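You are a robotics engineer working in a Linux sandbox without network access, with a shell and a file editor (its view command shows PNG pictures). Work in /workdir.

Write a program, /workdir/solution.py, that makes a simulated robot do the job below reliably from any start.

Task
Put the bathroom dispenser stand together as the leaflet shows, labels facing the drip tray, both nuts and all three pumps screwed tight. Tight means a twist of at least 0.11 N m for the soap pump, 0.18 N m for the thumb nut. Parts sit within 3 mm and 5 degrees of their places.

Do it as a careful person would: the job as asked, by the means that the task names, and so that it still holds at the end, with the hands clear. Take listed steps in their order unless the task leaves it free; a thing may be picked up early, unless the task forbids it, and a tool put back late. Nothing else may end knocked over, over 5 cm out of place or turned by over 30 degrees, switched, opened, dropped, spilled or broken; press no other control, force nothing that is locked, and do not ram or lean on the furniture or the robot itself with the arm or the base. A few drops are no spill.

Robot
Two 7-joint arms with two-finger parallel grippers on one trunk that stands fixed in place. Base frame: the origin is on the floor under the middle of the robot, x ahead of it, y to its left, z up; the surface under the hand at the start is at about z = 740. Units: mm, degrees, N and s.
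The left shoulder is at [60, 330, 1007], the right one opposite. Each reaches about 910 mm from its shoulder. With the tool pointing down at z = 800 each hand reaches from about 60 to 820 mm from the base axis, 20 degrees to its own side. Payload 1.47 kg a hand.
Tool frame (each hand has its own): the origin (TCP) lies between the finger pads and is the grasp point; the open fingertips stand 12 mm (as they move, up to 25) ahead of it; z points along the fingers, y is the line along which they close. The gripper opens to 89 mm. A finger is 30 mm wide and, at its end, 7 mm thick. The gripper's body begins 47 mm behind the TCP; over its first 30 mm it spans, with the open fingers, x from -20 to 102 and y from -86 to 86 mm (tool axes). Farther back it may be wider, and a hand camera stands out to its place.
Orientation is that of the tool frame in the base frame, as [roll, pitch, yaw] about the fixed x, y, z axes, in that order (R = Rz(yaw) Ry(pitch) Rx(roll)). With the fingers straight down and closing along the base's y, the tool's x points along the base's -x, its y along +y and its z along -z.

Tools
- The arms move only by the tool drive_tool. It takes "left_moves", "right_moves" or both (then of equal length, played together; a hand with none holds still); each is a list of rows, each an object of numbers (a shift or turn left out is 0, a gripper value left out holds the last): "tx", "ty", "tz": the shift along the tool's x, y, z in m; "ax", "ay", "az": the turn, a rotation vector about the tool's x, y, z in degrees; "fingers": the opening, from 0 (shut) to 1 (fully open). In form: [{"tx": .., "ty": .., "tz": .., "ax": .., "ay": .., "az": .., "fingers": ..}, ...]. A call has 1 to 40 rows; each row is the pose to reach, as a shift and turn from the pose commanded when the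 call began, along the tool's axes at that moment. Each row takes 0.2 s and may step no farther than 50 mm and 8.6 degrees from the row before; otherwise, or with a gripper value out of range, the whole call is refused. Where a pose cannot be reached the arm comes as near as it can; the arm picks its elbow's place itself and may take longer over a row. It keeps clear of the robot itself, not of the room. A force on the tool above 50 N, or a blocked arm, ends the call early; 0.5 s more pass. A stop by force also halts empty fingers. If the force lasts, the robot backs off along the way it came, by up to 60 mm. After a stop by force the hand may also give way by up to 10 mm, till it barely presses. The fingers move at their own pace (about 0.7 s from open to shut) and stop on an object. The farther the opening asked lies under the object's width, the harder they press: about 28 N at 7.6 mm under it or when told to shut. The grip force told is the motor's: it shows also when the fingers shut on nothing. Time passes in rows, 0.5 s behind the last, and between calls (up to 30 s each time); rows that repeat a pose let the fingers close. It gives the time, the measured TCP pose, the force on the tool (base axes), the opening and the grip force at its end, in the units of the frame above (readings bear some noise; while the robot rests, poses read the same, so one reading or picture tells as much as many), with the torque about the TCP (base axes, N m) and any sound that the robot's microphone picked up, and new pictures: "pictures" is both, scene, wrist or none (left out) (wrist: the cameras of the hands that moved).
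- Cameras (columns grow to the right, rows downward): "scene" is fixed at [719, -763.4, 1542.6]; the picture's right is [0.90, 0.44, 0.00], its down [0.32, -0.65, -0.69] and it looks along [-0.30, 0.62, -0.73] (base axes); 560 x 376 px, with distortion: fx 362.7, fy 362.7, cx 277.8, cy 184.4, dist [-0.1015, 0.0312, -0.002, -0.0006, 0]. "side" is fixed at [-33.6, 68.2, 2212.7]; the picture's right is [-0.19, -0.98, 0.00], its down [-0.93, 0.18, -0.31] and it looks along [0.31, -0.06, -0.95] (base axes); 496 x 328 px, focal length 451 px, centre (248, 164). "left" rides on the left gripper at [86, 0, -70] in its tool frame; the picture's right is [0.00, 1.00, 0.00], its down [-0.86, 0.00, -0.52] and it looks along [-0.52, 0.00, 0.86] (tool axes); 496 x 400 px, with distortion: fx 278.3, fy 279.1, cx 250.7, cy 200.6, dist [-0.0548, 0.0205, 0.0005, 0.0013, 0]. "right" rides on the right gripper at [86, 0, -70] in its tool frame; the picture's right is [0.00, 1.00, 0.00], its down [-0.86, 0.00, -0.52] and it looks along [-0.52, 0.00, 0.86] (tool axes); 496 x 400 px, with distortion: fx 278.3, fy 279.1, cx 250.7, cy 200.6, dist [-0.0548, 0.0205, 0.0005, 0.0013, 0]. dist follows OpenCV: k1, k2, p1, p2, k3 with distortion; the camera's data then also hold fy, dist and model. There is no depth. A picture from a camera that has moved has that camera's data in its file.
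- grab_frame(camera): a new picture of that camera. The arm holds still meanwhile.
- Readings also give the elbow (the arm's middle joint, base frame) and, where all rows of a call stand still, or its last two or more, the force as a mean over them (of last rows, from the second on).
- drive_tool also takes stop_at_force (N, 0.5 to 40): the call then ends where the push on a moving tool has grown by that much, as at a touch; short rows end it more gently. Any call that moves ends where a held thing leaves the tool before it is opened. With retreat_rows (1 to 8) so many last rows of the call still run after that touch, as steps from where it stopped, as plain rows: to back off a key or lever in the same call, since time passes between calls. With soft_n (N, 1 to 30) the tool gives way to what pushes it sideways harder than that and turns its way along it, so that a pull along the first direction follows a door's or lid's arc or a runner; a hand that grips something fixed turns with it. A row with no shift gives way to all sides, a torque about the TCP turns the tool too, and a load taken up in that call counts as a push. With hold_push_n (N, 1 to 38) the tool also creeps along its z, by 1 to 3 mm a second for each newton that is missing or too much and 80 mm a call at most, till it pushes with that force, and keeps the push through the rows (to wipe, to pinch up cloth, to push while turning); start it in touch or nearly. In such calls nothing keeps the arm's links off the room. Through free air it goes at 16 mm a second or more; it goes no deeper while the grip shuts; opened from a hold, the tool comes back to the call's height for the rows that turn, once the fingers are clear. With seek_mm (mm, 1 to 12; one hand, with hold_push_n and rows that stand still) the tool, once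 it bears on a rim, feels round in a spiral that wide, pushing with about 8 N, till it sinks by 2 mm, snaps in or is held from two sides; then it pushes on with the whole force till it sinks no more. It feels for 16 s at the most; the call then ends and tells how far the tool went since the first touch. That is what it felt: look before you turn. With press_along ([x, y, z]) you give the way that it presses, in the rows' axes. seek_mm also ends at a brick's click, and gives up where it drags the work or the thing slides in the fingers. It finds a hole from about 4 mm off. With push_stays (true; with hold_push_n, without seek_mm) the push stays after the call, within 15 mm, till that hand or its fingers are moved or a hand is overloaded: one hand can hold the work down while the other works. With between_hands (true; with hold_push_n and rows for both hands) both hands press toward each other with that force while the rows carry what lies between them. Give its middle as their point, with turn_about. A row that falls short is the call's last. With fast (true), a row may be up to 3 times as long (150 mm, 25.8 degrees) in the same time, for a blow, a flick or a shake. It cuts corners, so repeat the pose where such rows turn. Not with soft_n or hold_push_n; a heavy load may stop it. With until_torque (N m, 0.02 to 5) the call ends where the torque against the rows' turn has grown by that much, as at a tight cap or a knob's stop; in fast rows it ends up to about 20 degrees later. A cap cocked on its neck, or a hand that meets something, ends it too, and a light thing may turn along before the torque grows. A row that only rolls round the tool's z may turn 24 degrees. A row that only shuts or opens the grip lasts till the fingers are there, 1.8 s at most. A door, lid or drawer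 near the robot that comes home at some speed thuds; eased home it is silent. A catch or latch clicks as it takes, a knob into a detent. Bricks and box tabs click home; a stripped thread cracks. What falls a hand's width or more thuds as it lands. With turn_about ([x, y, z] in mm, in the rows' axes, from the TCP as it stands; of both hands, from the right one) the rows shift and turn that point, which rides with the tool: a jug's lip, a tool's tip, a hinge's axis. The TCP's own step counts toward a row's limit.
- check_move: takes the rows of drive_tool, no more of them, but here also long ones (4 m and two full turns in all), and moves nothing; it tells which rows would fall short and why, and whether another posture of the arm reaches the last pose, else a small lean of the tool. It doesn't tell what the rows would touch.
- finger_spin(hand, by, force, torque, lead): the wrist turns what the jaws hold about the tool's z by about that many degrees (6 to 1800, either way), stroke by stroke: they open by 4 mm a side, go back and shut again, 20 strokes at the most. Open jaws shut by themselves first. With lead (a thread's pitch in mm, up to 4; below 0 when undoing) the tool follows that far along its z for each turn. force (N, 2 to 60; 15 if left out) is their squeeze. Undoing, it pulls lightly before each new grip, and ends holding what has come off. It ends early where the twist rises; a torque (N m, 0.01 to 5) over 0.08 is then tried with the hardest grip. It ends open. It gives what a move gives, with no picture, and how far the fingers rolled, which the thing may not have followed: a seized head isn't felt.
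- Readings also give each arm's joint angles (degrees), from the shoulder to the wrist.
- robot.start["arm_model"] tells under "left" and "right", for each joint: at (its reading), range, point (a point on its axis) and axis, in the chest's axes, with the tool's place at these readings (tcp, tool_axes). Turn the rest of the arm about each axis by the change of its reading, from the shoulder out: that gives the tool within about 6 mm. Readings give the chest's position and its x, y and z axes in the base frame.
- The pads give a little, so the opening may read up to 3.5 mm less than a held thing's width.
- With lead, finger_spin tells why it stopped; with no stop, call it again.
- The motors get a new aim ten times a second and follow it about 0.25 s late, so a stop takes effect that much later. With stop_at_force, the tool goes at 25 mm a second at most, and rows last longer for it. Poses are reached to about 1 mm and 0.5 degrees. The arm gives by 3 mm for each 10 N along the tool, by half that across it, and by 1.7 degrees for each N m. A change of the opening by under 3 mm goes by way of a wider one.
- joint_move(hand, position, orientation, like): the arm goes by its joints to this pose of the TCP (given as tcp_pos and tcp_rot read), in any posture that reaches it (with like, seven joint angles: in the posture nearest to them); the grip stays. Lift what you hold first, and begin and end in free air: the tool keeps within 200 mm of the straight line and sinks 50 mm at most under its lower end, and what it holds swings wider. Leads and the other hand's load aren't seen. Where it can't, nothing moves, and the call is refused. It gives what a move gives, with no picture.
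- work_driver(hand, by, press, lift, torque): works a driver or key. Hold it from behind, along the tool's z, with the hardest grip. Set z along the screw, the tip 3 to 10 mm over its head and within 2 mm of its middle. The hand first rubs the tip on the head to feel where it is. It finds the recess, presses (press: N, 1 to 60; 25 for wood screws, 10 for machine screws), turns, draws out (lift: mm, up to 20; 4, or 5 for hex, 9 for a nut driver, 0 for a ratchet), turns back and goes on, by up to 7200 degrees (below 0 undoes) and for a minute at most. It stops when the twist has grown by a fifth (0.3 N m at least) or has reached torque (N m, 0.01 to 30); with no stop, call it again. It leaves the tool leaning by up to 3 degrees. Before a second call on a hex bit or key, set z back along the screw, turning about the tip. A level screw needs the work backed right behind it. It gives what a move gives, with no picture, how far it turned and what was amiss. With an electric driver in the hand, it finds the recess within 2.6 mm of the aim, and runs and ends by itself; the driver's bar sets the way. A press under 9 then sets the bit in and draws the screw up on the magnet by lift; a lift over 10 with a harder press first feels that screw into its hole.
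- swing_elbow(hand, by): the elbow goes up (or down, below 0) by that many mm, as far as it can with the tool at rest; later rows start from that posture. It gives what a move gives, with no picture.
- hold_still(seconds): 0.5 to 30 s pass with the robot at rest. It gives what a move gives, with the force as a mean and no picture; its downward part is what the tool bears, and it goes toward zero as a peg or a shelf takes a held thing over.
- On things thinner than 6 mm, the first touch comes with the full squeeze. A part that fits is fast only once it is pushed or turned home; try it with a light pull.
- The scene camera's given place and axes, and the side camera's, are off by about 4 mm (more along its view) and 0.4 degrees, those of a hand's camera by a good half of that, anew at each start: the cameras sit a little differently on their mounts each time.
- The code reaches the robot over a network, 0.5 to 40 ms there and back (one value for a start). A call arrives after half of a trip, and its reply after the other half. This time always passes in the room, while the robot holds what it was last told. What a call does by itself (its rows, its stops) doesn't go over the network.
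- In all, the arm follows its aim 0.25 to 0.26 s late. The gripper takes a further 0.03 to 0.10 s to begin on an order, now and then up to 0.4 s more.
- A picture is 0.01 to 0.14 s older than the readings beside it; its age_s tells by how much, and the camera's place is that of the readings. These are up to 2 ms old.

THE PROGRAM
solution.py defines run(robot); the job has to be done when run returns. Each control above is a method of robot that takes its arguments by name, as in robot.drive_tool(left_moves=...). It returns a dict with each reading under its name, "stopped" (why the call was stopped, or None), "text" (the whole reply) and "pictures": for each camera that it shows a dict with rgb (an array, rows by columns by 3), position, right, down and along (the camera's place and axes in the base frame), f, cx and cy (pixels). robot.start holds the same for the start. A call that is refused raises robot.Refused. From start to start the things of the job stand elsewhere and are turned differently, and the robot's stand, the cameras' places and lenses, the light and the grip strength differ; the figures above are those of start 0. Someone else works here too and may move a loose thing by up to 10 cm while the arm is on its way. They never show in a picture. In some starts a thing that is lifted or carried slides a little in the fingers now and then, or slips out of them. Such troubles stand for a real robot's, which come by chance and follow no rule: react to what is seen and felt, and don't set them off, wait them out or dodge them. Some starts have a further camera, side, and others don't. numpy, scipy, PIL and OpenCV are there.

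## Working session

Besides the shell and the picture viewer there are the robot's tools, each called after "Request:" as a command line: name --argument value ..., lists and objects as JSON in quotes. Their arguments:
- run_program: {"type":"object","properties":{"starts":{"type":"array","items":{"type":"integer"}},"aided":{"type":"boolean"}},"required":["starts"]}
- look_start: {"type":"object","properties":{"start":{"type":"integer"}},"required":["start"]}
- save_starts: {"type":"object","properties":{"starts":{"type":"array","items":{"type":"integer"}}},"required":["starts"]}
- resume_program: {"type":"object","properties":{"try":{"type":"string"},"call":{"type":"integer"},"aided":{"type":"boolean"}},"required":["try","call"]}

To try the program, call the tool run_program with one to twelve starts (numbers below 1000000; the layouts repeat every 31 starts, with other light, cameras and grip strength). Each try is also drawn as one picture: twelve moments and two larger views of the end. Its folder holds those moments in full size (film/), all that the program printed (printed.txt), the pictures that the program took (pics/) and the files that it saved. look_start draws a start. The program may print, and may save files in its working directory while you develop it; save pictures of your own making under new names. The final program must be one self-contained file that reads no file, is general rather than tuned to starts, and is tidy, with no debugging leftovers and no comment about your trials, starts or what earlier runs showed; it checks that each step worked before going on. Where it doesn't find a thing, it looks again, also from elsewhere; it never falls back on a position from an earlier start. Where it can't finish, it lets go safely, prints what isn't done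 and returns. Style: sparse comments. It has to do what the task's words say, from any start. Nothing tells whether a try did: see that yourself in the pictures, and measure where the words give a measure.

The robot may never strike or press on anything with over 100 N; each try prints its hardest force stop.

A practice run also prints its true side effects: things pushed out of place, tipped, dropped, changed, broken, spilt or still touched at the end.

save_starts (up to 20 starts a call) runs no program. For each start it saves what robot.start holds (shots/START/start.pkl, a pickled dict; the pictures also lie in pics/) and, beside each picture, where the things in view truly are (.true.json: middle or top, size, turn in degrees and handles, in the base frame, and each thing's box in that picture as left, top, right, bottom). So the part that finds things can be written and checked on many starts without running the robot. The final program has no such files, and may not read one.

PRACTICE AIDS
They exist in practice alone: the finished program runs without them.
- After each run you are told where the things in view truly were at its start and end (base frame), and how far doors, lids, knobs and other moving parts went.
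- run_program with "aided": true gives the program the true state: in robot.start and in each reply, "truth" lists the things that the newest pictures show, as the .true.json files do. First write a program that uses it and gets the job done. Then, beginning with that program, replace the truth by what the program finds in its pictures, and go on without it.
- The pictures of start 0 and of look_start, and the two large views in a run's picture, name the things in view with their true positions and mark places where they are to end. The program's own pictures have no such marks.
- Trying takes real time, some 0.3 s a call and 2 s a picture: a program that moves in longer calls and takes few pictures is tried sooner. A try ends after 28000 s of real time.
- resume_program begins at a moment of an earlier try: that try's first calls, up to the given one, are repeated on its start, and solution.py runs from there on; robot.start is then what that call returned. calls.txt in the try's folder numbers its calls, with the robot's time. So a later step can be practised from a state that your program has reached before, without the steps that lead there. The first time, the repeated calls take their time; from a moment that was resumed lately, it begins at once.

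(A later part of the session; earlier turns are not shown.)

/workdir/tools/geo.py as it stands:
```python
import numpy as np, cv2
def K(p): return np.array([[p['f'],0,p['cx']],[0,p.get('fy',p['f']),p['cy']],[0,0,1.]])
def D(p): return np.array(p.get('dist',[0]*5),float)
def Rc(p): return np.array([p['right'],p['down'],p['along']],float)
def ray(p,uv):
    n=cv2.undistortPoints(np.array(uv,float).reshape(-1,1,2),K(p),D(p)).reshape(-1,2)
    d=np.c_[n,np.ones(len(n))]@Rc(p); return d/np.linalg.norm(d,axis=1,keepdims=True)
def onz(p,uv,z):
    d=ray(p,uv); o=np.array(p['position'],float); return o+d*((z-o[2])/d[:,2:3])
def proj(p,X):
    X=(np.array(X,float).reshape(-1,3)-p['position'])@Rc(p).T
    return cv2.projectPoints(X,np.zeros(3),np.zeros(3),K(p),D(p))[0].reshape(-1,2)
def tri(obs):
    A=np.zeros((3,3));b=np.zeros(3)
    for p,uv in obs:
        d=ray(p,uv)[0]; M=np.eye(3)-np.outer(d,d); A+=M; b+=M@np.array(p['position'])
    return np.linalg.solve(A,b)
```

View /workdir/view/a.png

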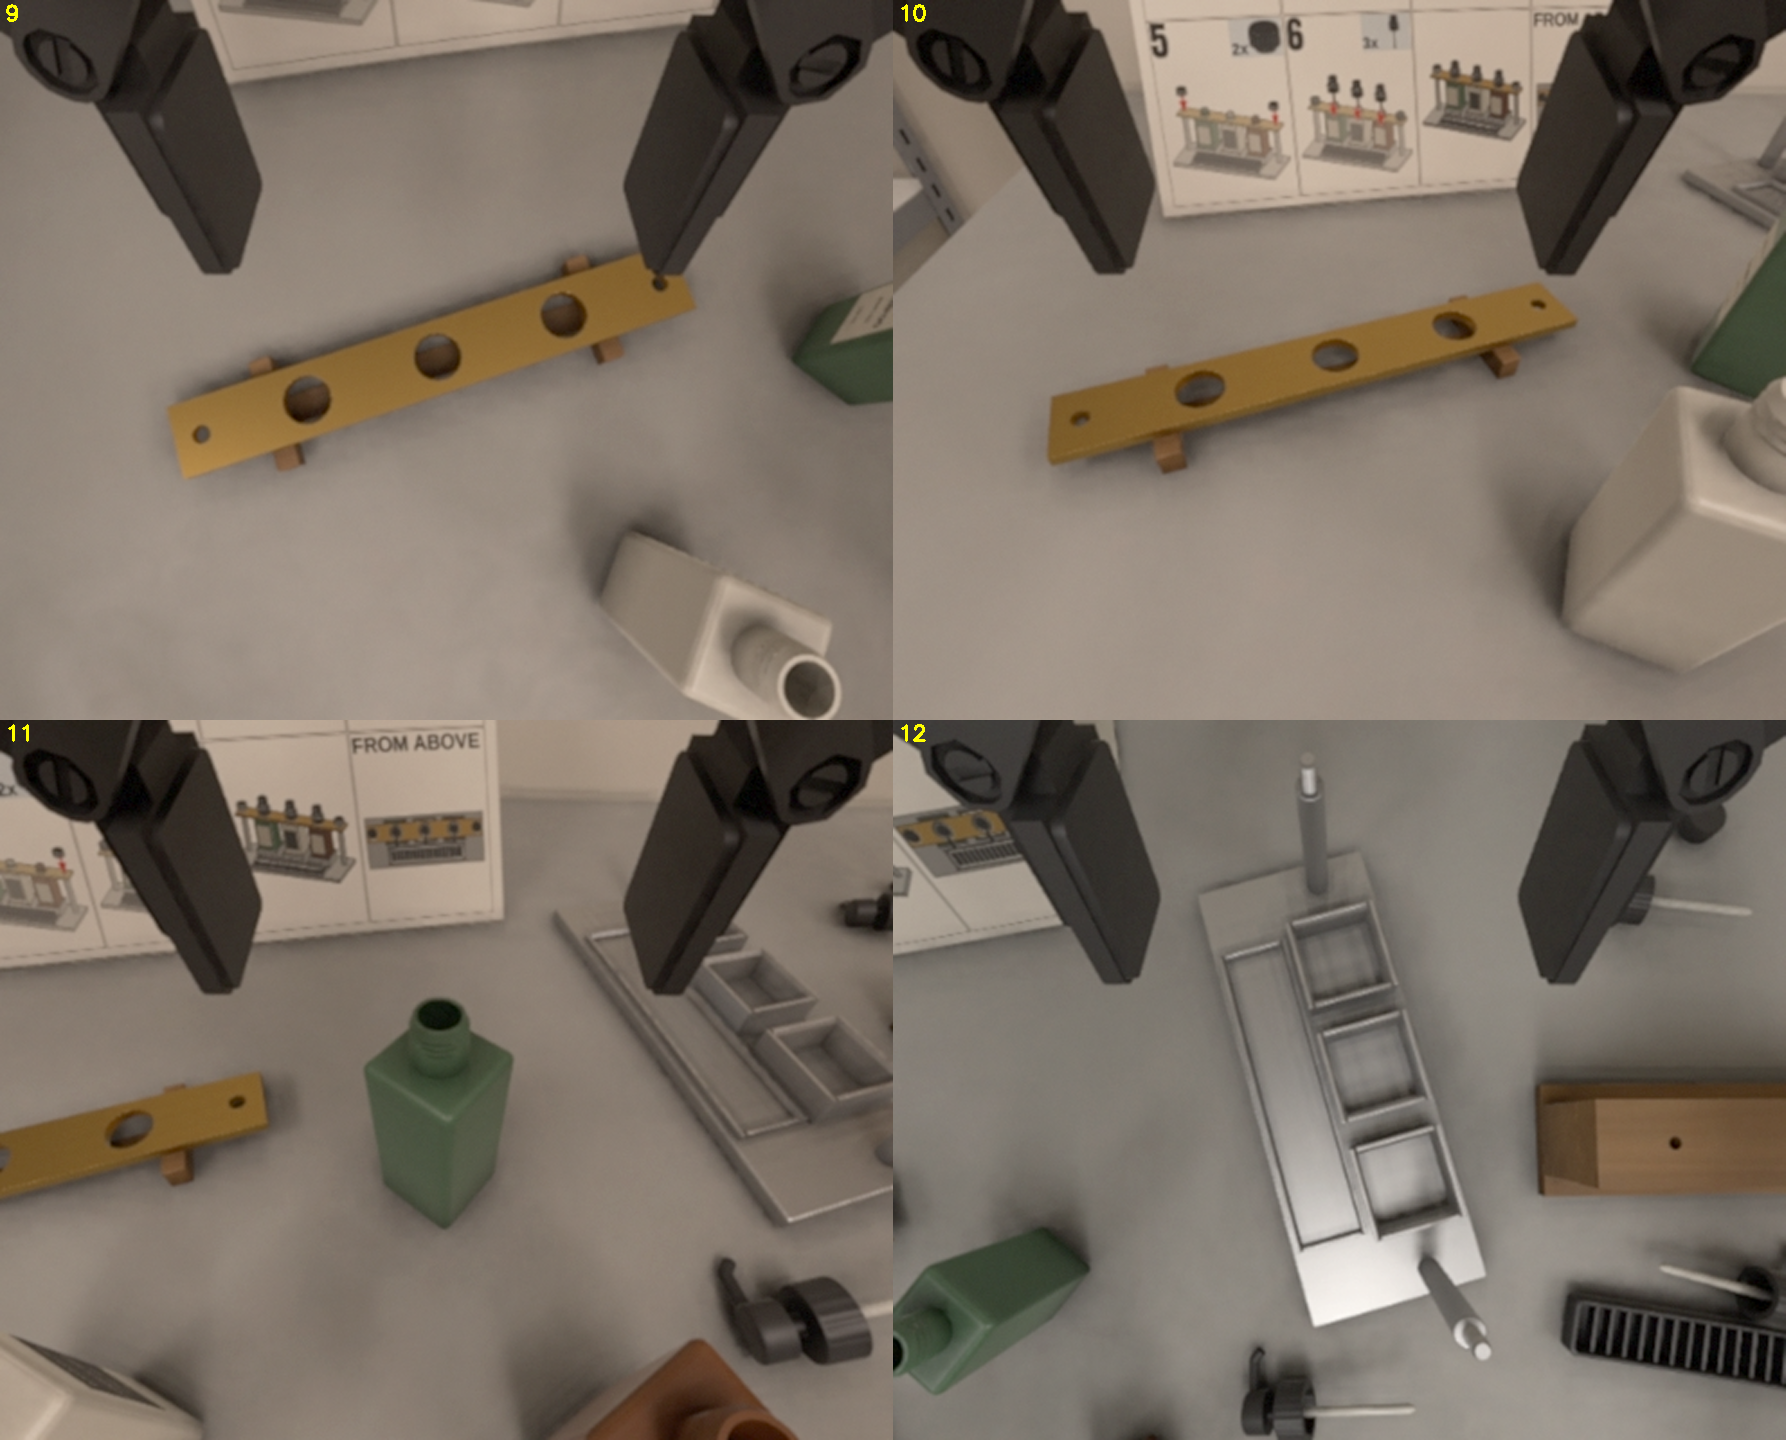

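View /workdir/view/b.png

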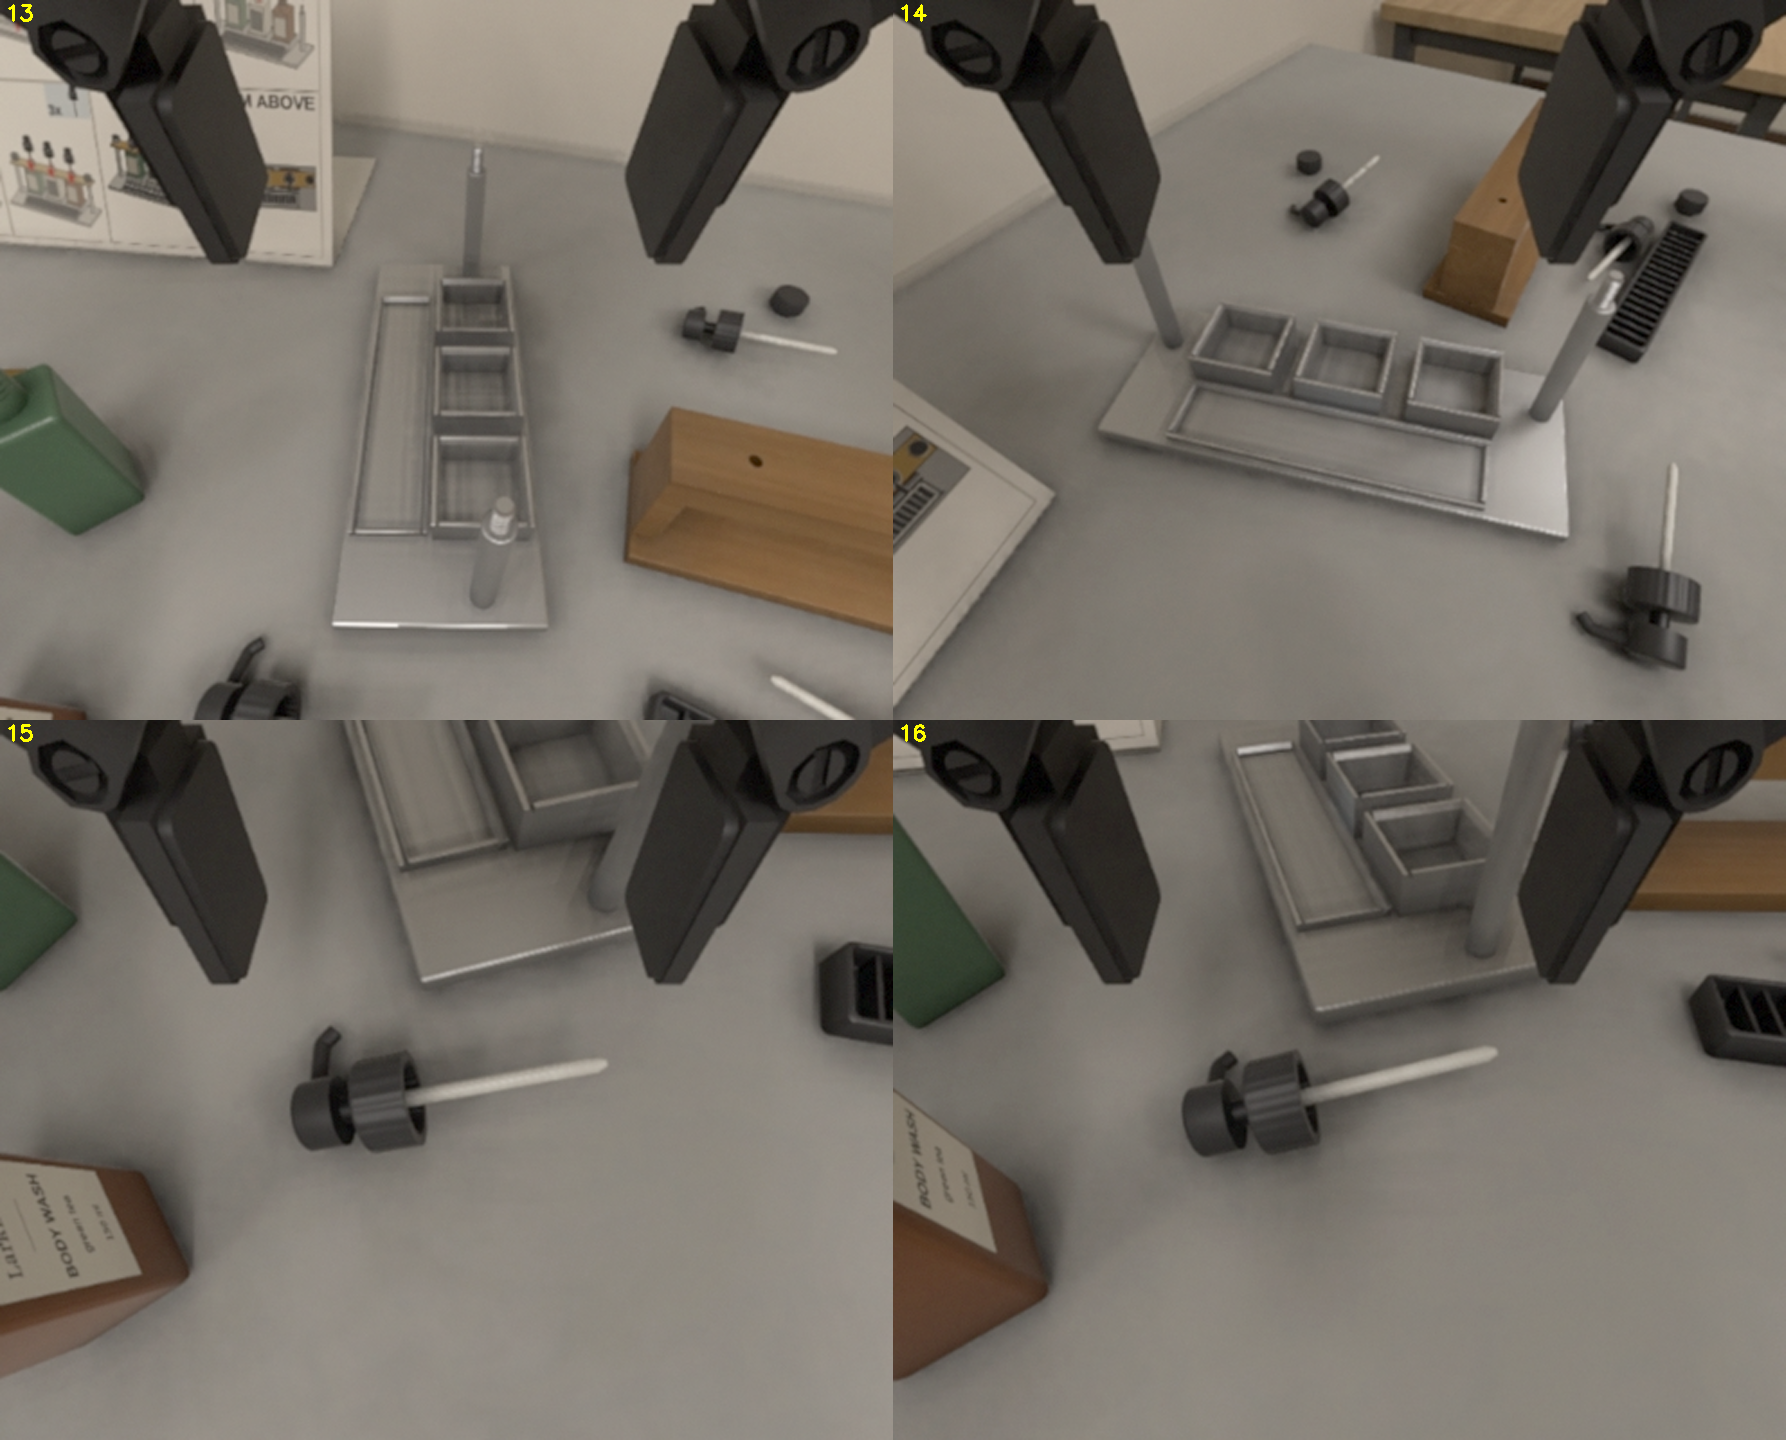

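View /workdir/view/c.png

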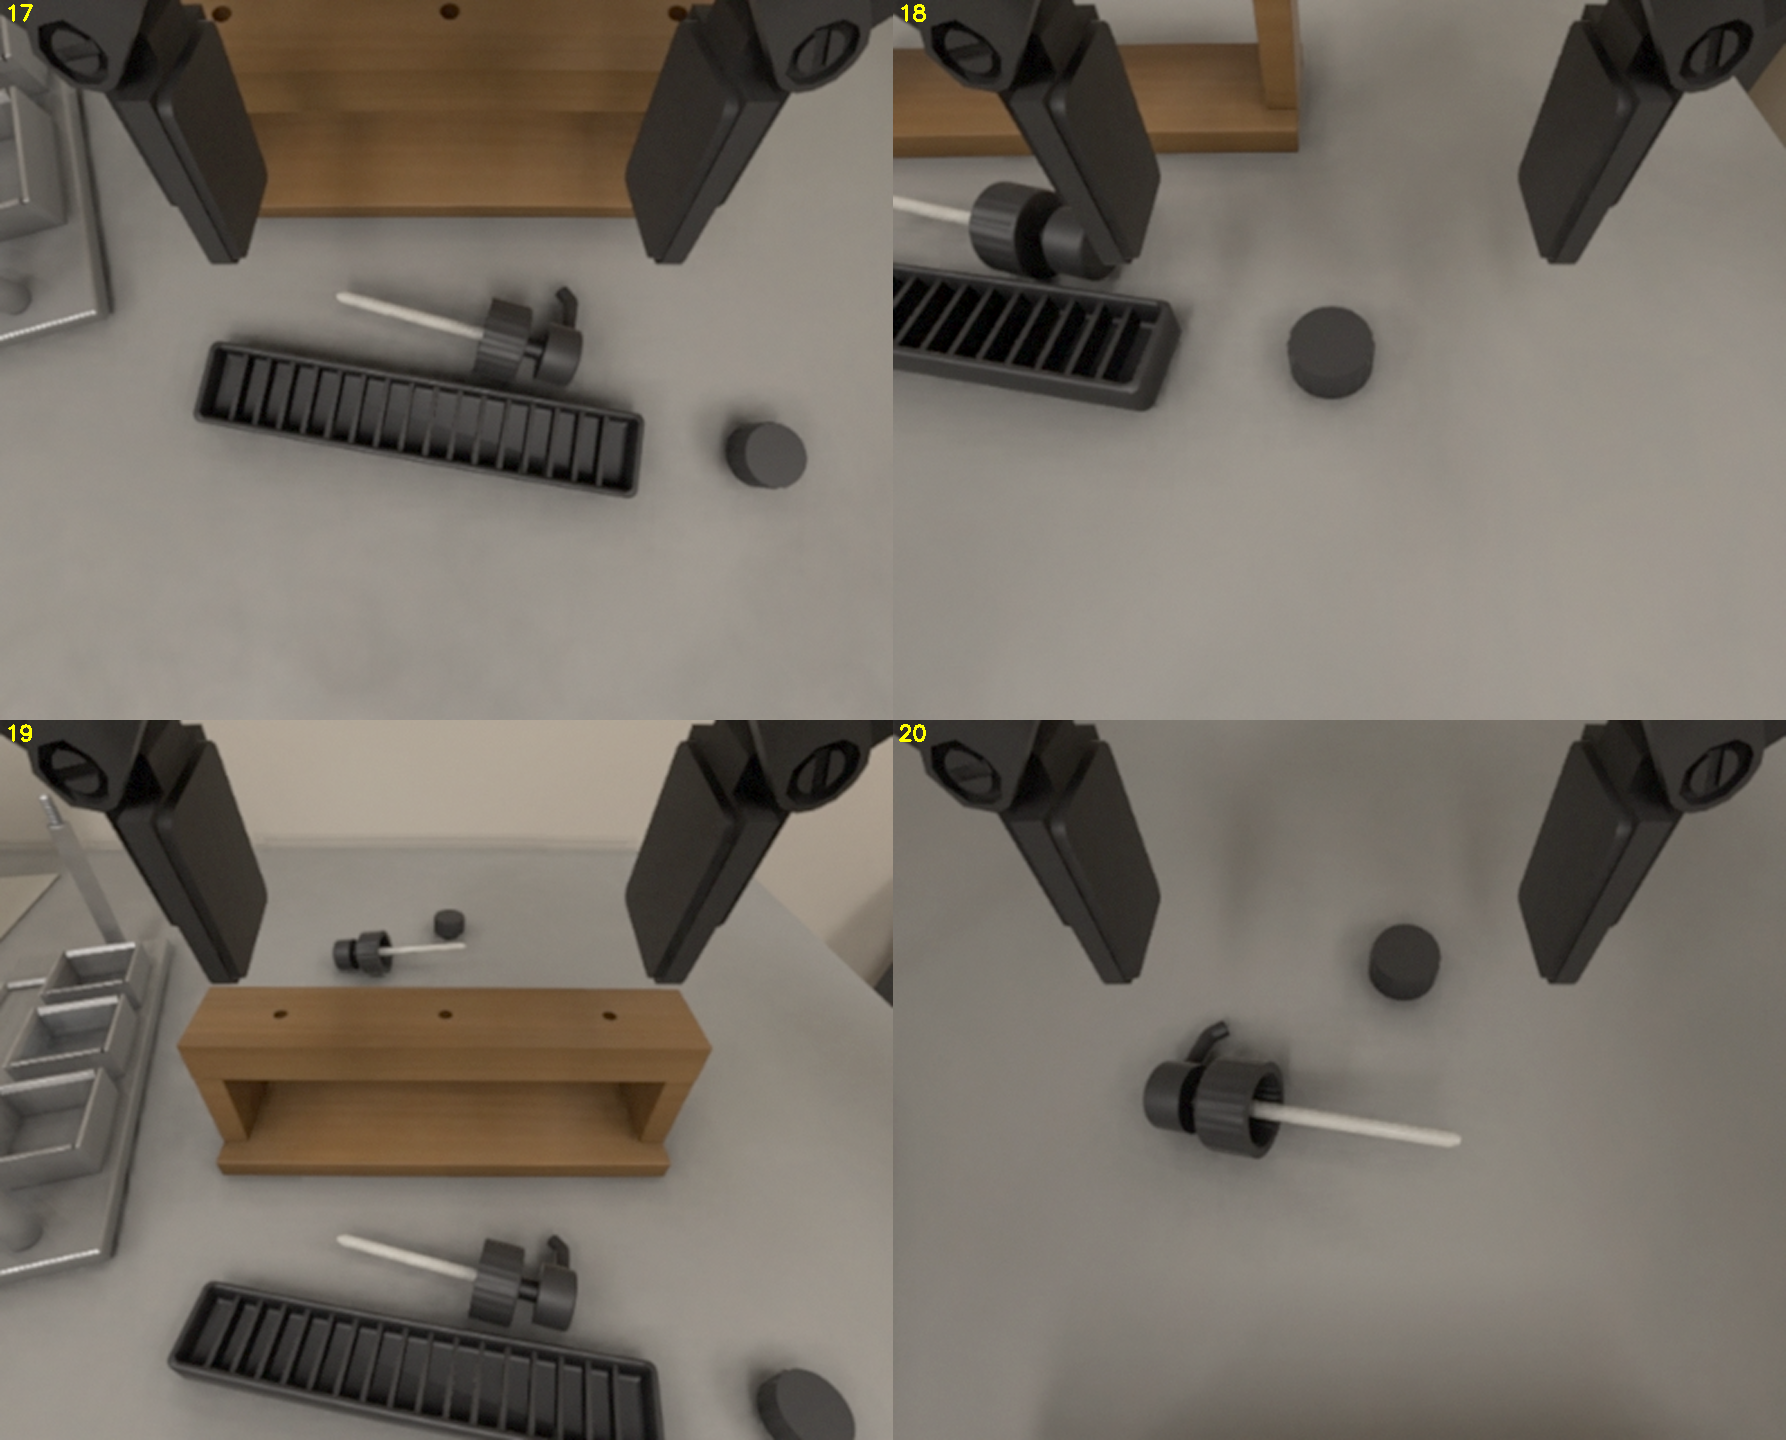

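```bash
cd /workdir; cat > /tmp/a.py <<'E'
import pickle,glob,numpy as np
from scipy.spatial.transform import Rotation as Rot
st=pickle.load(open('shots/0/start.pkl','rb'))
def fk(m,q):
    R=np.eye(3);t=np.zeros(3)
    for a,p,d in zip(m['axis'],m['point'],np.array(q)-m['at']):
        a=np.array(a)/np.linalg.norm(a);r=Rot.from_rotvec(a*np.radians(d)).as_matrix();p=np.array(p)
        t=t+R@(p-r@p);R=R@r
    return R@m['tcp']+t+[0,0,1007],R@np.array(m['tool_axes']).T
for f in sorted(glob.glob('runs/004_start0/snap*')):
    P,L=pickle.load(open(f,'rb')); h='left' if 'left' in f else 'right'
    p,R=fk(st['arm_model'][h],L[h+'_joint angles'])
    Rm=Rot.from_euler('xyz',L[h+'_tcp_rot'],degrees=True).as_matrix()
    print(h,(p-L[h+'_tcp_pos']).round(1),Rot.from_matrix(R@Rm.T).as_rotvec(degrees=True).round(2),'cam',(Rm.T@(P['position']-L[h+'_tcp_pos'])).round(1),(Rm.T@P['along']).round(4),(Rm.T@P['right']).round(4), L[h+'_elbow'])
for h in('left','right'):
    m=st['arm_model'][h]
    # zero pose
    R=np.eye(3);t=np.zeros(3)
    for a,p,d in zip(m['axis'],m['point'],-np.array(m['at'])):
        a=np.array(a)/np.linalg.norm(a);r=Rot.from_rotvec(a*np.radians(d)).as_matrix();p=np.array(p)
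        print(h,(R@p+t).round(1),(R@a).round(3))
        t=t+R@(p-r@p);R=R@r
    print(fk(m,np.zeros(7)))
print(L['truth'])
E
python3 /tmp/a.py
```

```text
left [ 0.   0.3 -0. ] [0.03 0.   0.03] cam [ 84.3   0.3 -69.2] [-5.172e-01 -2.000e-04  8.559e-01] [-1.1e-03  1.0e+00 -5.0e-04] [76.8, 330.9, 1304.7]
left [ 0.1 -0.1  0.1] [ 0.02  0.01 -0.04] cam [ 84.2   0.3 -69.4] [-5.175e-01  3.000e-04  8.556e-01] [-0.001  1.    -0.001] [189.5, 334.0, 1278.4]
left [ 0.1 -1.   0.3] [-0.09 -0.04 -0.01] cam [ 84.4   0.3 -69.2] [-5.175e-01  3.000e-04  8.557e-01] [ 2.e-04  1.e+00 -1.e-04] [202.5, 315.9, 1266.7]
left [ 0.1 -0.   0.5] [-0.05 -0.05 -0.03] cam [ 84.2   0.1 -69.3] [-5.177e-01 -3.000e-04  8.555e-01] [-7.000e-04  9.999e-01 -1.000e-04] [229.9, 288.1, 1246.9]
left [-0.4 -0.2  0.2] [-0.03  0.05  0.06] cam [ 84.4   0.1 -69.7] [-0.5173  0.001   0.8559] [ 2.e-04  1.e+00 -1.e-03] [255.1, 248.9, 1215.0]
left [-0.3 -0.2 -0.8] [-0.    0.13 -0.09] cam [ 84.    0.4 -69.6] [-5.171e-01  2.000e-04  8.559e-01] [-8.e-04  1.e+00 -7.e-04] [181.1, 338.4, 1279.6]
left [-0.1  0.5 -0.5] [-0.    0.04  0.04] cam [ 84.2   0.3 -69.1] [-5.180e-01  7.000e-04  8.554e-01] [ 0.e+00  1.e+00 -9.e-04] [188.8, 315.7, 1271.9]
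left [-0.1 -0.7 -0.1] [-0.01 -0.   -0.05] cam [ 84.4   0.4 -69.6] [-5.177e-01  2.000e-04  8.556e-01] [-9.e-04  1.e+00 -8.e-04] [214.4, 282.5, 1257.3]
left [-0.2 -0.3 -0.5] [ 0.08 -0.   -0.02] cam [ 84.5   0.1 -69.3] [-0.5176  0.0009  0.8555] [-4.0e-04  1.0e+00 -1.3e-03] [233.7, 244.2, 1232.3]
left [0.1 0.1 0.2] [ 0.01 -0.07 -0.08] cam [ 84.2   0.5 -70.7] [-5.169e-01 -1.000e-04  8.561e-01] [1.e-04 1.e+00 2.e-04] [145.9, 381.6, 1291.3]
left [-0.1 -0.1 -0.5] [-0.    0.08 -0.06] cam [ 84.    0.5 -69.7] [-5.176e-01 -1.000e-04  8.556e-01] [-8.e-04  1.e+00 -3.e-04] [-55.8, 515.1, 1211.1]
left [ 0.4 -0.5  0.6] [-0.07 -0.06 -0.08] cam [ 84.    0.3 -69.9] [-5.171e-01 -1.000e-04  8.559e-01] [-9.e-04  1.e+00 -4.e-04] [95.0, 341.3, 1302.8]
right [-0.1  0.4  0.2] [0.1  0.06 0.03] cam [ 85.4   0.4 -70.6] [-5.164e-01  7.000e-04  8.563e-01] [ 7.e-04  1.e+00 -4.e-04] [335.9, -301.6, 1108.5]
right [-0.3  0.5  0.3] [-0.01 -0.03  0.03] cam [ 85.4   0.3 -70.6] [-0.5173  0.0009  0.8558] [ 6.e-04  1.e+00 -7.e-04] [233.4, -519.0, 1160.2]
right [-0.6  0.3  0.6] [ 0.04 -0.   -0.01] cam [ 85.8   0.1 -71.1] [-5.161e-01  3.000e-04  8.566e-01] [-0.e+00  1.e+00 -3.e-04] [277.6, -368.1, 1207.5]
right [ 0.1 -0.3  0.2] [ 0.02  0.   -0.03] cam [ 85.7   0.3 -71. ] [-5.173e-01  7.000e-04  8.557e-01] [-2.e-04  1.e+00 -8.e-04] [294.4, -491.4, 1099.6]
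right [-0.1  0.   0.2] [ 0.07 -0.04  0.04] cam [ 85.8   0.1 -70.6] [-0.5178  0.0012  0.8554] [ 1.0e-04  1.0e+00 -1.3e-03] [255.7, -518.9, 1128.6]
right [ 0.2 -0.1 -0.3] [ 0.1   0.05 -0.  ] cam [ 85.5   0.3 -70.8] [-0.5165  0.0012  0.8563] [ 7.e-04  1.e+00 -9.e-04] [177.8, -587.1, 1106.4]
right [0.4 0.3 0.1] [-0.02 -0.08  0.04] cam [ 85.3   0.5 -70.5] [-5.174e-01  3.000e-04  8.557e-01] [-4.e-04  1.e+00 -6.e-04] [-5.4, -616.4, 1057.0]
right [ 0.  -0.4  0.2] [ 0.04  0.   -0.05] cam [ 85.4   0.1 -70.7] [-0.5166  0.0014  0.8562] [ 9.0e-04  1.0e+00 -1.1e-03] [64.0, -614.0, 1086.9]
right [ 0.4 -0.1  0.2] [-0.07 -0.08  0.03] cam [ 85.7   0.3 -70.7] [-0.5172  0.0013  0.8559] [ 1.1e-03  1.0e+00 -8.0e-04] [341.6, -413.3, 1057.6]
left [ 60. 330.   0.] [ 0.  0. -1.]
left [ 60. 330.   0.] [0. 1. 0.]
left [ 60. 330. 293.] [-0. -0. -1.]
left [112.5 330.  293. ] [0. 1. 0.]
left [ 34.9 330.  635.5] [-0.  0. -1.]
left [ 34.9 330.  635.5] [0. 1. 0.]
left [-41.2 330.  732.5] [ 0.  0. -1.]
(array([ -41.19659715,  329.97489905, 1889.2604146 ]), array([[-1.00000008e+00, -7.76600852e-05, -7.93350585e-05],
       [ 7.76637753e-05, -1.00000008e+00, -4.64664265e-05],
       [-7.93314559e-05, -4.65125912e-05,  1.00000000e+00]]))
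right [  60. -330.    0.] [0. 0. 1.]
right [  60. -330.    0.] [0. 1. 0.]
right [  60. -330.  293.] [-0.  0.  1.]
right [ 112.5 -330.   293. ] [-0.  1. -0.]
right [  35.  -330.   635.5] [-0. -0.  1.]
right [  35.  -330.   635.5] [-0.  1.  0.]
right [ -41.  -330.1  732.4] [-0. -0.  1.]
(array([ -41.05407806, -330.00609514, 1889.22591717]), array([[-1.00000052e+00,  3.01086908e-04, -1.45699666e-05],
       [-3.00766508e-04, -1.00000028e+00, -3.12493089e-05],
       [-1.48593669e-05, -3.18049181e-05,  1.00000040e+00]]))
[{'name': 'dispenser stand', 'centre': [570.0, -117.0, 803.0], 'size': [284.0, 112.0, 126.0], 'yaw': -164.0, 'tilt': 0, 'foot_top_z': [740.0, 866.0]}, {'name': 'shampoo bottle', 'centre': [448.0, 69.0, 798.0], 'size': [44.0, 44.0, 117.0], 'yaw': 142.0, 'tilt': 0, 'foot_top_z': [740.0, 857.0]}, {'name': 'conditioner bottle', 'centre': [325.0, 187.0, 798.0], 'size': [44.0, 44.0, 117.0], 'yaw': 67.0, 'tilt': 0, 'foot_top_z': [740.0, 857.0]}, {'name': 'body wash bottle', 'centre': [322.0, 4.0, 798.0], 'size': [44.0, 44.0, 117.0], 'yaw': 33.0, 'tilt': 0, 'foot_top_z': [740.0, 857.0]}, {'name': 'lock bar', 'centre': [442.0, 298.0, 757.0], 'size': [280.0, 38.0, 6.0], 'yaw': -71.0, 'tilt': 0, 'foot_top_z': [754.0, 760.0]}, {'name': 'drip tray', 'centre': [405.0, -347.0, 748.0], 'size': [180.0, 34.0, 16.0], 'yaw': -100.0, 'tilt': 0, 'foot_top_z': [740.0, 756.0]}, {'name': 'soap pump', 'centre': [386.0, -110.0, 758.0], 'size': [32.0, 52.0, 101.0], 'yaw': -139.0, 'tilt': 102, 'foot_top_z': [726.0, 791.0]}, {'name': 'soap pump', 'centre': [451.0, -365.0, 752.0], 'size': [32.0, 52.0, 101.0], 'yaw': -16.0, 'tilt': 90, 'foot_top_z': [728.0, 777.0]}, {'name': 'soap pump', 'centre': [692.0, -329.0, 758.0], 'size': [32.0, 52.0, 101.0], 'yaw': -159.0, 'tilt': 102, 'foot_top_z':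 [726.0, 791.0]}, {'name': 'thumb nut', 'centre': [389.0, -489.0, 749.0], 'size': [27.0, 27.0, 18.0], 'yaw': -35.0, 'tilt': 0, 'foot_top_z': [740.0, 758.0]}, {'name': 'thumb nut', 'centre': [746.0, -365.0, 749.0], 'size': [27.0, 27.0, 18.0], 'yaw': 141.0, 'tilt': 0, 'foot_top_z': [740.0, 758.0]}, {'name': 'pump holder', 'centre': [532.0, -360.0, 779.0], 'size': [230.0, 70.0, 78.0], 'yaw': -90.0, 'tilt': 0, 'foot_top_z': [740.0, 818.0]}, {'name': 'bar rest', 'centre': [442.0, 298.0, 747.0], 'size': [192.0, 60.0, 14.0], 'yaw': -71.0, 'tilt': 0, 'foot_top_z': [740.0, 754.0]}, {'name': 'leaflet', 'centre': [743.0, 241.0, 873.0], 'size': [420.0, 193.0, 265.0], 'yaw': -80.0, 'tilt': 0, 'foot_top_z': [740.0, 1005.0]}]
```

Request:
save_starts --starts '[31,32,33,39,56,62,1000,5000]'

```text
shots/31: start.pkl, pics/000_scene.true.json, pics/000_right.true.json, pics/000_left.true.json, pics/000_side.true.json
shots/32: start.pkl, pics/000_scene.true.json, pics/000_right.true.json, pics/000_left.true.json, pics/000_side.true.json
shots/33: start.pkl, pics/000_scene.true.json, pics/000_right.true.json, pics/000_left.true.json, pics/000_side.true.json
shots/39: start.pkl, pics/000_scene.true.json, pics/000_right.true.json, pics/000_left.true.json, pics/000_side.true.json
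shots/56: start.pkl, pics/000_scene.true.json, pics/000_right.true.json, pics/000_left.true.json, pics/000_side.true.json
shots/62: start.pkl, pics/000_scene.true.json, pics/000_right.true.json, pics/000_left.true.json, pics/000_side.true.json
shots/1000: start.pkl, pics/000_scene.true.json, pics/000_right.true.json, pics/000_left.true.json, pics/000_side.true.json
shots/5000: start.pkl, pics/000_scene.true.json, pics/000_right.true.json, pics/000_left.true.json, pics/000_side.true.json
```

```bash
cd /workdir; cat > /tmp/a.py <<'E'
import pickle,json,numpy as np,cv2,glob
for s in [0,31,62,1,32,8,39,1000,25,56]:
    st=pickle.load(open(f'shots/{s}/start.pkl','rb'))
    th={}
    for f in glob.glob(f'shots/{s}/pics/*.true.json'):
        for t in json.load(open(f))['things']: th[(t['name'],tuple(t['centre']))]=t
    print(s,list(st['pictures']),st['left_tcp_pos'],[ (round(p['f']),p['rgb'].shape,p['position'].round().tolist()) for p in st['pictures'].values()])
    print('    ',[(th[k]['centre'],th[k]['yaw']) for k in sorted(th) if 'pump' in k[0] or 'stand' in k[0]])
for s in range(31):
    st=pickle.load(open(f'shots/{s}/start.pkl','rb')); P=st['pictures']
    print(s,[(round(P[c]['f']),P[c]['rgb'].shape[:2]) for c in P],P['scene']['position'].round(),P['side']['position'].round(),P['left']['dist'])
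E
python3 /tmp/a.py
```

```text
0 ['scene', 'right', 'left', 'side'] [383.3, 80.9, 1105.1] [(363, (376, 560, 3), [719.0, -763.0, 1543.0]), (278, (400, 496, 3), [291.0, -269.0, 1142.0]), (278, (400, 496, 3), [299.0, 81.0, 1175.0]), (451, (328, 496, 3), [-34.0, 68.0, 2213.0])]
     [([570.0, -117.0, 803.0], -164.0), ([532.0, -360.0, 779.0], -90.0), ([386.0, -110.0, 758.0], -139.0), ([451.0, -365.0, 752.0], -16.0), ([692.0, -329.0, 758.0], -159.0)]
31 ['scene', 'right', 'left', 'side'] [383.8, 78.2, 1145.0] [(466, (376, 560, 3), [184.0, -1130.0, 1689.0]), (278, (400, 496, 3), [264.0, -178.0, 1190.0]), (278, (400, 496, 3), [300.0, 77.0, 1215.0]), (451, (328, 496, 3), [-70.0, 214.0, 2178.0])]
     [([570.0, -117.0, 803.0], -164.0), ([532.0, -360.0, 779.0], -90.0), ([386.0, -110.0, 758.0], -139.0), ([451.0, -365.0, 752.0], -16.0), ([692.0, -330.0, 758.0], -159.0)]
62 ['scene', 'right', 'left', 'side'] [383.1, 81.5, 1152.2] [(355, (376, 560, 3), [568.0, 726.0, 1560.0]), (278, (400, 496, 3), [314.0, -235.0, 1124.0]), (278, (400, 496, 3), [297.0, 80.0, 1222.0]), (451, (328, 496, 3), [59.0, 38.0, 2243.0])]
     [([570.0, -117.0, 803.0], -164.0), ([532.0, -360.0, 779.0], -90.0), ([386.0, -110.0, 758.0], -139.0), ([451.0, -365.0, 752.0], -16.0), ([692.0, -329.0, 758.0], -159.0)]
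1 ['scene', 'right', 'left', 'side'] [351.4, 172.4, 1105.0] [(400, (376, 560, 3), [135.0, 853.0, 1422.0]), (278, (400, 496, 3), [361.0, -200.0, 1139.0]), (278, (400, 496, 3), [264.0, 172.0, 1175.0]), (414, (328, 496, 3), [411.0, 118.0, 1925.0])]
     [([722.0, 34.0, 803.0], 163.0), ([732.0, -210.0, 779.0], -90.0), ([501.0, -267.0, 752.0], 26.0), ([505.0, -120.0, 754.0], -63.0), ([653.0, -71.0, 758.0], 36.0)]
32 ['scene', 'right', 'left', 'side'] [415.5, 203.9, 1062.7] [(373, (376, 560, 3), [415.0, -644.0, 1553.0]), (278, (400, 496, 3), [274.0, -154.0, 1170.0]), (278, (400, 496, 3), [331.0, 205.0, 1133.0]), (338, (328, 496, 3), [485.0, 448.0, 1881.0])]
     [([722.0, 34.0, 803.0], 163.0), ([501.0, -267.0, 752.0], 26.0), ([505.0, -120.0, 754.0], -63.0), ([653.0, -71.0, 758.0], 36.0)]
8 ['scene', 'right', 'left', 'side'] [442.4, 232.9, 1045.7] [(315, (376, 560, 3), [922.0, 870.0, 1479.0]), (278, (400, 496, 3), [271.0, -163.0, 1168.0]), (278, (400, 496, 3), [357.0, 232.0, 1116.0]), (337, (328, 496, 3), [206.0, 341.0, 1899.0])]
     [([711.0, -14.0, 803.0], 158.0), ([639.0, -253.0, 779.0], -98.0), ([425.0, -267.0, 765.0], -117.0), ([639.0, -382.0, 787.0], 168.0), ([760.0, -230.0, 758.0], -44.0)]
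39 ['scene', 'right', 'left', 'side'] [419.2, 196.2, 1072.8] [(438, (376, 560, 3), [779.0, -674.0, 2066.0]), (278, (400, 496, 3), [272.0, -160.0, 1186.0]), (278, (400, 496, 3), [334.0, 198.0, 1143.0]), (451, (328, 496, 3), [-22.0, 695.0, 2066.0])]
     [([711.0, -14.0, 803.0], 158.0), ([639.0, -253.0, 779.0], -98.0), ([425.0, -267.0, 765.0], -117.0), ([639.0, -382.0, 787.0], 168.0), ([760.0, -230.0, 758.0], -44.0)]
1000 ['scene', 'right', 'left', 'side'] [422.7, 188.3, 1064.6] [(340, (376, 560, 3), [310.0, 903.0, 1543.0]), (278, (400, 496, 3), [323.0, -217.0, 1126.0]), (278, (400, 496, 3), [338.0, 190.0, 1135.0]), (451, (328, 496, 3), [66.0, 338.0, 2230.0])]
     [([711.0, -13.0, 803.0], 158.0), ([639.0, -253.0, 779.0], -98.0), ([425.0, -267.0, 765.0], -117.0), ([639.0, -382.0, 787.0], 168.0), ([760.0, -230.0, 758.0], -44.0)]
25 ['scene', 'right', 'left', 'side'] [383.5, 79.1, 1057.5] [(352, (376, 560, 3), [762.0, -641.0, 1714.0]), (278, (400, 496, 3), [317.0, -229.0, 1140.0]), (278, (400, 496, 3), [298.0, 78.0, 1128.0]), (328, (328, 496, 3), [334.0, 194.0, 1893.0])]
     [([498.0, -10.0, 803.0], 105.0), ([701.0, -390.0, 779.0], -90.0), ([538.0, -291.0, 790.0], -54.0), ([604.0, -435.0, 758.0], -135.0), ([656.0, -486.0, 758.0], -34.0)]
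56 ['scene', 'right', 'left', 'side'] [378.5, 99.6, 1084.2] [(466, (376, 560, 3), [207.0, 1063.0, 1628.0]), (278, (400, 496, 3), [279.0, -286.0, 1166.0]), (278, (400, 496, 3), [295.0, 99.0, 1154.0]), (409, (328, 496, 3), [314.0, 132.0, 1902.0])]
     [([498.0, -10.0, 803.0], 105.0), ([538.0, -291.0, 790.0], -54.0), ([604.0, -435.0, 758.0], -135.0), ([656.0, -486.0, 758.0], -34.0)]
0 [(363, (376, 560)), (278, (400, 496)), (278, (400, 496)), (451, (328, 496))] [ 719. -763. 1543.] [ -34.   68. 2213.] [-0.0548  0.0205  0.0005  0.0013  0.    ]
1 [(400, (376, 560)), (278, (400, 496)), (278, (400, 496)), (414, (328, 496))] [ 135.  853. 1422.] [ 411.  118. 1925.] [-0.0548  0.0205  0.0005  0.0013  0.    ]
2 [(466, (376, 560)), (278, (400, 496)), (278, (400, 496)), (451, (328, 496))] [  82.  985. 1647.] [ 155.  243. 2183.] [-0.0548  0.0205  0.0005  0.0013  0.    ]
3 [(390, (376, 560)), (278, (400, 496)), (278, (400, 496)), (411, (328, 496))] [ 214. -780. 1441.] [ 240.  -74. 1936.] [-0.0548  0.0205  0.0005  0.0013  0.    ]
4 [(352, (376, 560)), (278, (400, 496)), (278, (400, 496)), (372, (328, 496))] [ 490.  833. 1688.] [ 777.   22. 1978.] [-0.0548  0.0205  0.0005  0.0013  0.    ]
5 [(456, (376, 560)), (278, (400, 496)), (278, (400, 496)), (451, (328, 496))] [ 878. -957. 1767.] [  42.  262. 2216.] [-0.0548  0.0205  0.0005  0.0013  0.    ]
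6 [(453, (376, 560)), (278, (400, 496)), (278, (400, 496)), (325, (328, 496))] [ 354.  839. 2039.] [ 825.  107. 1945.] [-0.0548  0.0205  0.0005  0.0013  0.    ]
7 [(349, (376, 560)), (278, (400, 496)), (278, (400, 496)), (375, (328, 496))] [ 333.  787. 1546.] [ 286.  165. 1856.] [-0.0548  0.0205  0.0005  0.0013  0.    ]
8 [(315, (376, 560)), (278, (400, 496)), (278, (400, 496)), (337, (328, 496))] [ 922.  870. 1479.] [ 206.  341. 1899.] [-0.0548  0.0205  0.0005  0.0013  0.    ]
9 [(376, (376, 560)), (278, (400, 496)), (278, (400, 496)), (451, (328, 496))] [ 398. -816. 1511.] [ 175.  299. 2173.] [-0.0548  0.0205  0.0005  0.0013  0.    ]
10 [(358, (376, 560)), (278, (400, 496)), (278, (400, 496)), (274, (328, 496))] [ 359.  761. 1557.] [ 625.  199. 1972.] [-0.0548  0.0205  0.0005  0.0013  0.    ]
11 [(314, (376, 560)), (278, (400, 496)), (278, (400, 496)), (375, (328, 496))] [ 834.  782. 1644.] [ 259.  233. 1961.] [-0.0548  0.0205  0.0005  0.0013  0.    ]
12 [(359, (376, 560)), (278, (400, 496)), (278, (400, 496)), (451, (328, 496))] [ 361.  822. 1588.] [ 3.620e+02 -2.000e+00  2.022e+03] [-0.0548  0.0205  0.0005  0.0013  0.    ]
13 [(466, (376, 560)), (278, (400, 496)), (278, (400, 496)), (289, (328, 496))] [  78. 1009. 1794.] [ 279.  350. 1872.] [-0.0548  0.0205  0.0005  0.0013  0.    ]
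14 [(341, (376, 560)), (278, (400, 496)), (278, (400, 496)), (341, (328, 496))] [ 318.  750. 1667.] [ 776.  -41. 1966.] [-0.0548  0.0205  0.0005  0.0013  0.    ]
15 [(466, (376, 560)), (278, (400, 496)), (278, (400, 496)), (451, (328, 496))] [  65. 1160. 1696.] [ -11.  301. 2188.] [-0.0548  0.0205  0.0005  0.0013  0.    ]
16 [(466, (376, 560)), (278, (400, 496)), (278, (400, 496)), (451, (328, 496))] [ 814. -943. 1947.] [  92.  122. 2230.] [-0.0548  0.0205  0.0005  0.0013  0.    ]
17 [(376, (376, 560)), (278, (400, 496)), (278, (400, 496)), (451, (328, 496))] [ 229.  765. 1653.] [  33.  242. 2265.] [-0.0548  0.0205  0.0005  0.0013  0.    ]
18 [(321, (376, 560)), (278, (400, 496)), (278, (400, 496)), (296, (328, 496))] [ 301.  644. 1672.] [ 473. -127. 1895.] [-0.0548  0.0205  0.0005  0.0013  0.    ]
19 [(411, (376, 560)), (278, (400, 496)), (278, (400, 496)), (393, (328, 496))] [ 348.  774. 1683.] [ 800.   32. 1975.] [-0.0548  0.0205  0.0005  0.0013  0.    ]
20 [(339, (376, 560)), (278, (400, 496)), (278, (400, 496)), (451, (328, 496))] [ 878. -726. 1604.] [  70.  262. 2208.] [-0.0548  0.0205  0.0005  0.0013  0.    ]
21 [(370, (376, 560)), (278, (400, 496)), (278, (400, 496)), (299, (328, 496))] [ 162. -810. 1421.] [ 611. -121. 1940.] [-0.0548  0.0205  0.0005  0.0013  0.    ]
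22 [(379, (376, 560)), (278, (400, 496)), (278, (400, 496)), (434, (328, 496))] [ 411.  696. 1706.] [ 312.   88. 1979.] [-0.0548  0.0205  0.0005  0.0013  0.    ]
23 [(381, (376, 560)), (278, (400, 496)), (278, (400, 496)), (389, (328, 496))] [ 405.  655. 1648.] [ 208.  -52. 1857.] [-0.0548  0.0205  0.0005  0.0013  0.    ]
24 [(323, (376, 560)), (278, (400, 496)), (278, (400, 496)), (387, (328, 496))] [ 416. -541. 1761.] [ 296.   54. 1955.] [-0.0548  0.0205  0.0005  0.0013  0.    ]
25 [(352, (376, 560)), (278, (400, 496)), (278, (400, 496)), (328, (328, 496))] [ 762. -641. 1714.] [ 334.  194. 1893.] [-0.0548  0.0205  0.0005  0.0013  0.    ]
26 [(362, (376, 560)), (278, (400, 496)), (278, (400, 496)), (318, (328, 496))] [ 275.  887. 1634.] [ 831. -112. 1942.] [-0.0548  0.0205  0.0005  0.0013  0.    ]
27 [(337, (376, 560)), (278, (400, 496)), (278, (400, 496)), (417, (328, 496))] [ 388.  717. 1576.] [ 364.   23. 1902.] [-0.0548  0.0205  0.0005  0.0013  0.    ]
28 [(365, (376, 560)), (278, (400, 496)), (278, (400, 496)), (429, (328, 496))] [ 655. -486. 1762.] [ 278.  252. 1898.] [-0.0548  0.0205  0.0005  0.0013  0.    ]
29 [(324, (376, 560)), (278, (400, 496)), (278, (400, 496)), (357, (328, 496))] [ 403.  732. 1488.] [ 765. -159. 1922.] [-0.0548  0.0205  0.0005  0.0013  0.    ]
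30 [(459, (376, 560)), (278, (400, 496)), (278, (400, 496)), (420, (328, 496))] [ 350. -843. 1960.] [ 263.  194. 1927.] [-0.0548  0.0205  0.0005  0.0013  0.    ]
```

```bash
cd /workdir; cat > /tmp/a.py <<'E'
import sys; sys.path.insert(0,'tools')
from geo import *; import pickle
st=pickle.load(open('shots/0/start.pkl','rb'))
tiles=[]
for s in list(range(31))+[31,32,62,1000,5000]:
    P=pickle.load(open(f'shots/{s}/start.pkl','rb'))['pictures']
    best=None
    for c in ('side','scene'):
        p=P[c]
        if c=='scene' and p['position'][0]>p and False: pass
    p=P['side']
    if P['scene']['position'][1]>0 and P['scene']['position'][0]<450: p=P['scene']
    uv=proj(p,[[830,280,880]])[0]
    im=cv2.cvtColor(p['rgb'],cv2.COLOR_RGB2BGR)
    im=cv2.getRectSubPix(im,(200,200),tuple(map(float,uv)))
    im=cv2.resize(np.clip(im*1.3,0,255).astype(np.uint8),None,fx=1.7,fy=1.7,interpolation=cv2.INTER_CUBIC)
    cv2.putText(im,str(s),(5,20),0,0.7,(0,255,255),2);tiles.append(im)
cv2.imwrite('view/a.png',np.vstack([np.hstack(tiles[i:i+6]) for i in range(0,36,6)]))
E
sed -i "/if c=='scene' and p/c\        pass" /tmp/a.py; python3 /tmp/a.py
```

```text
(no output)
```

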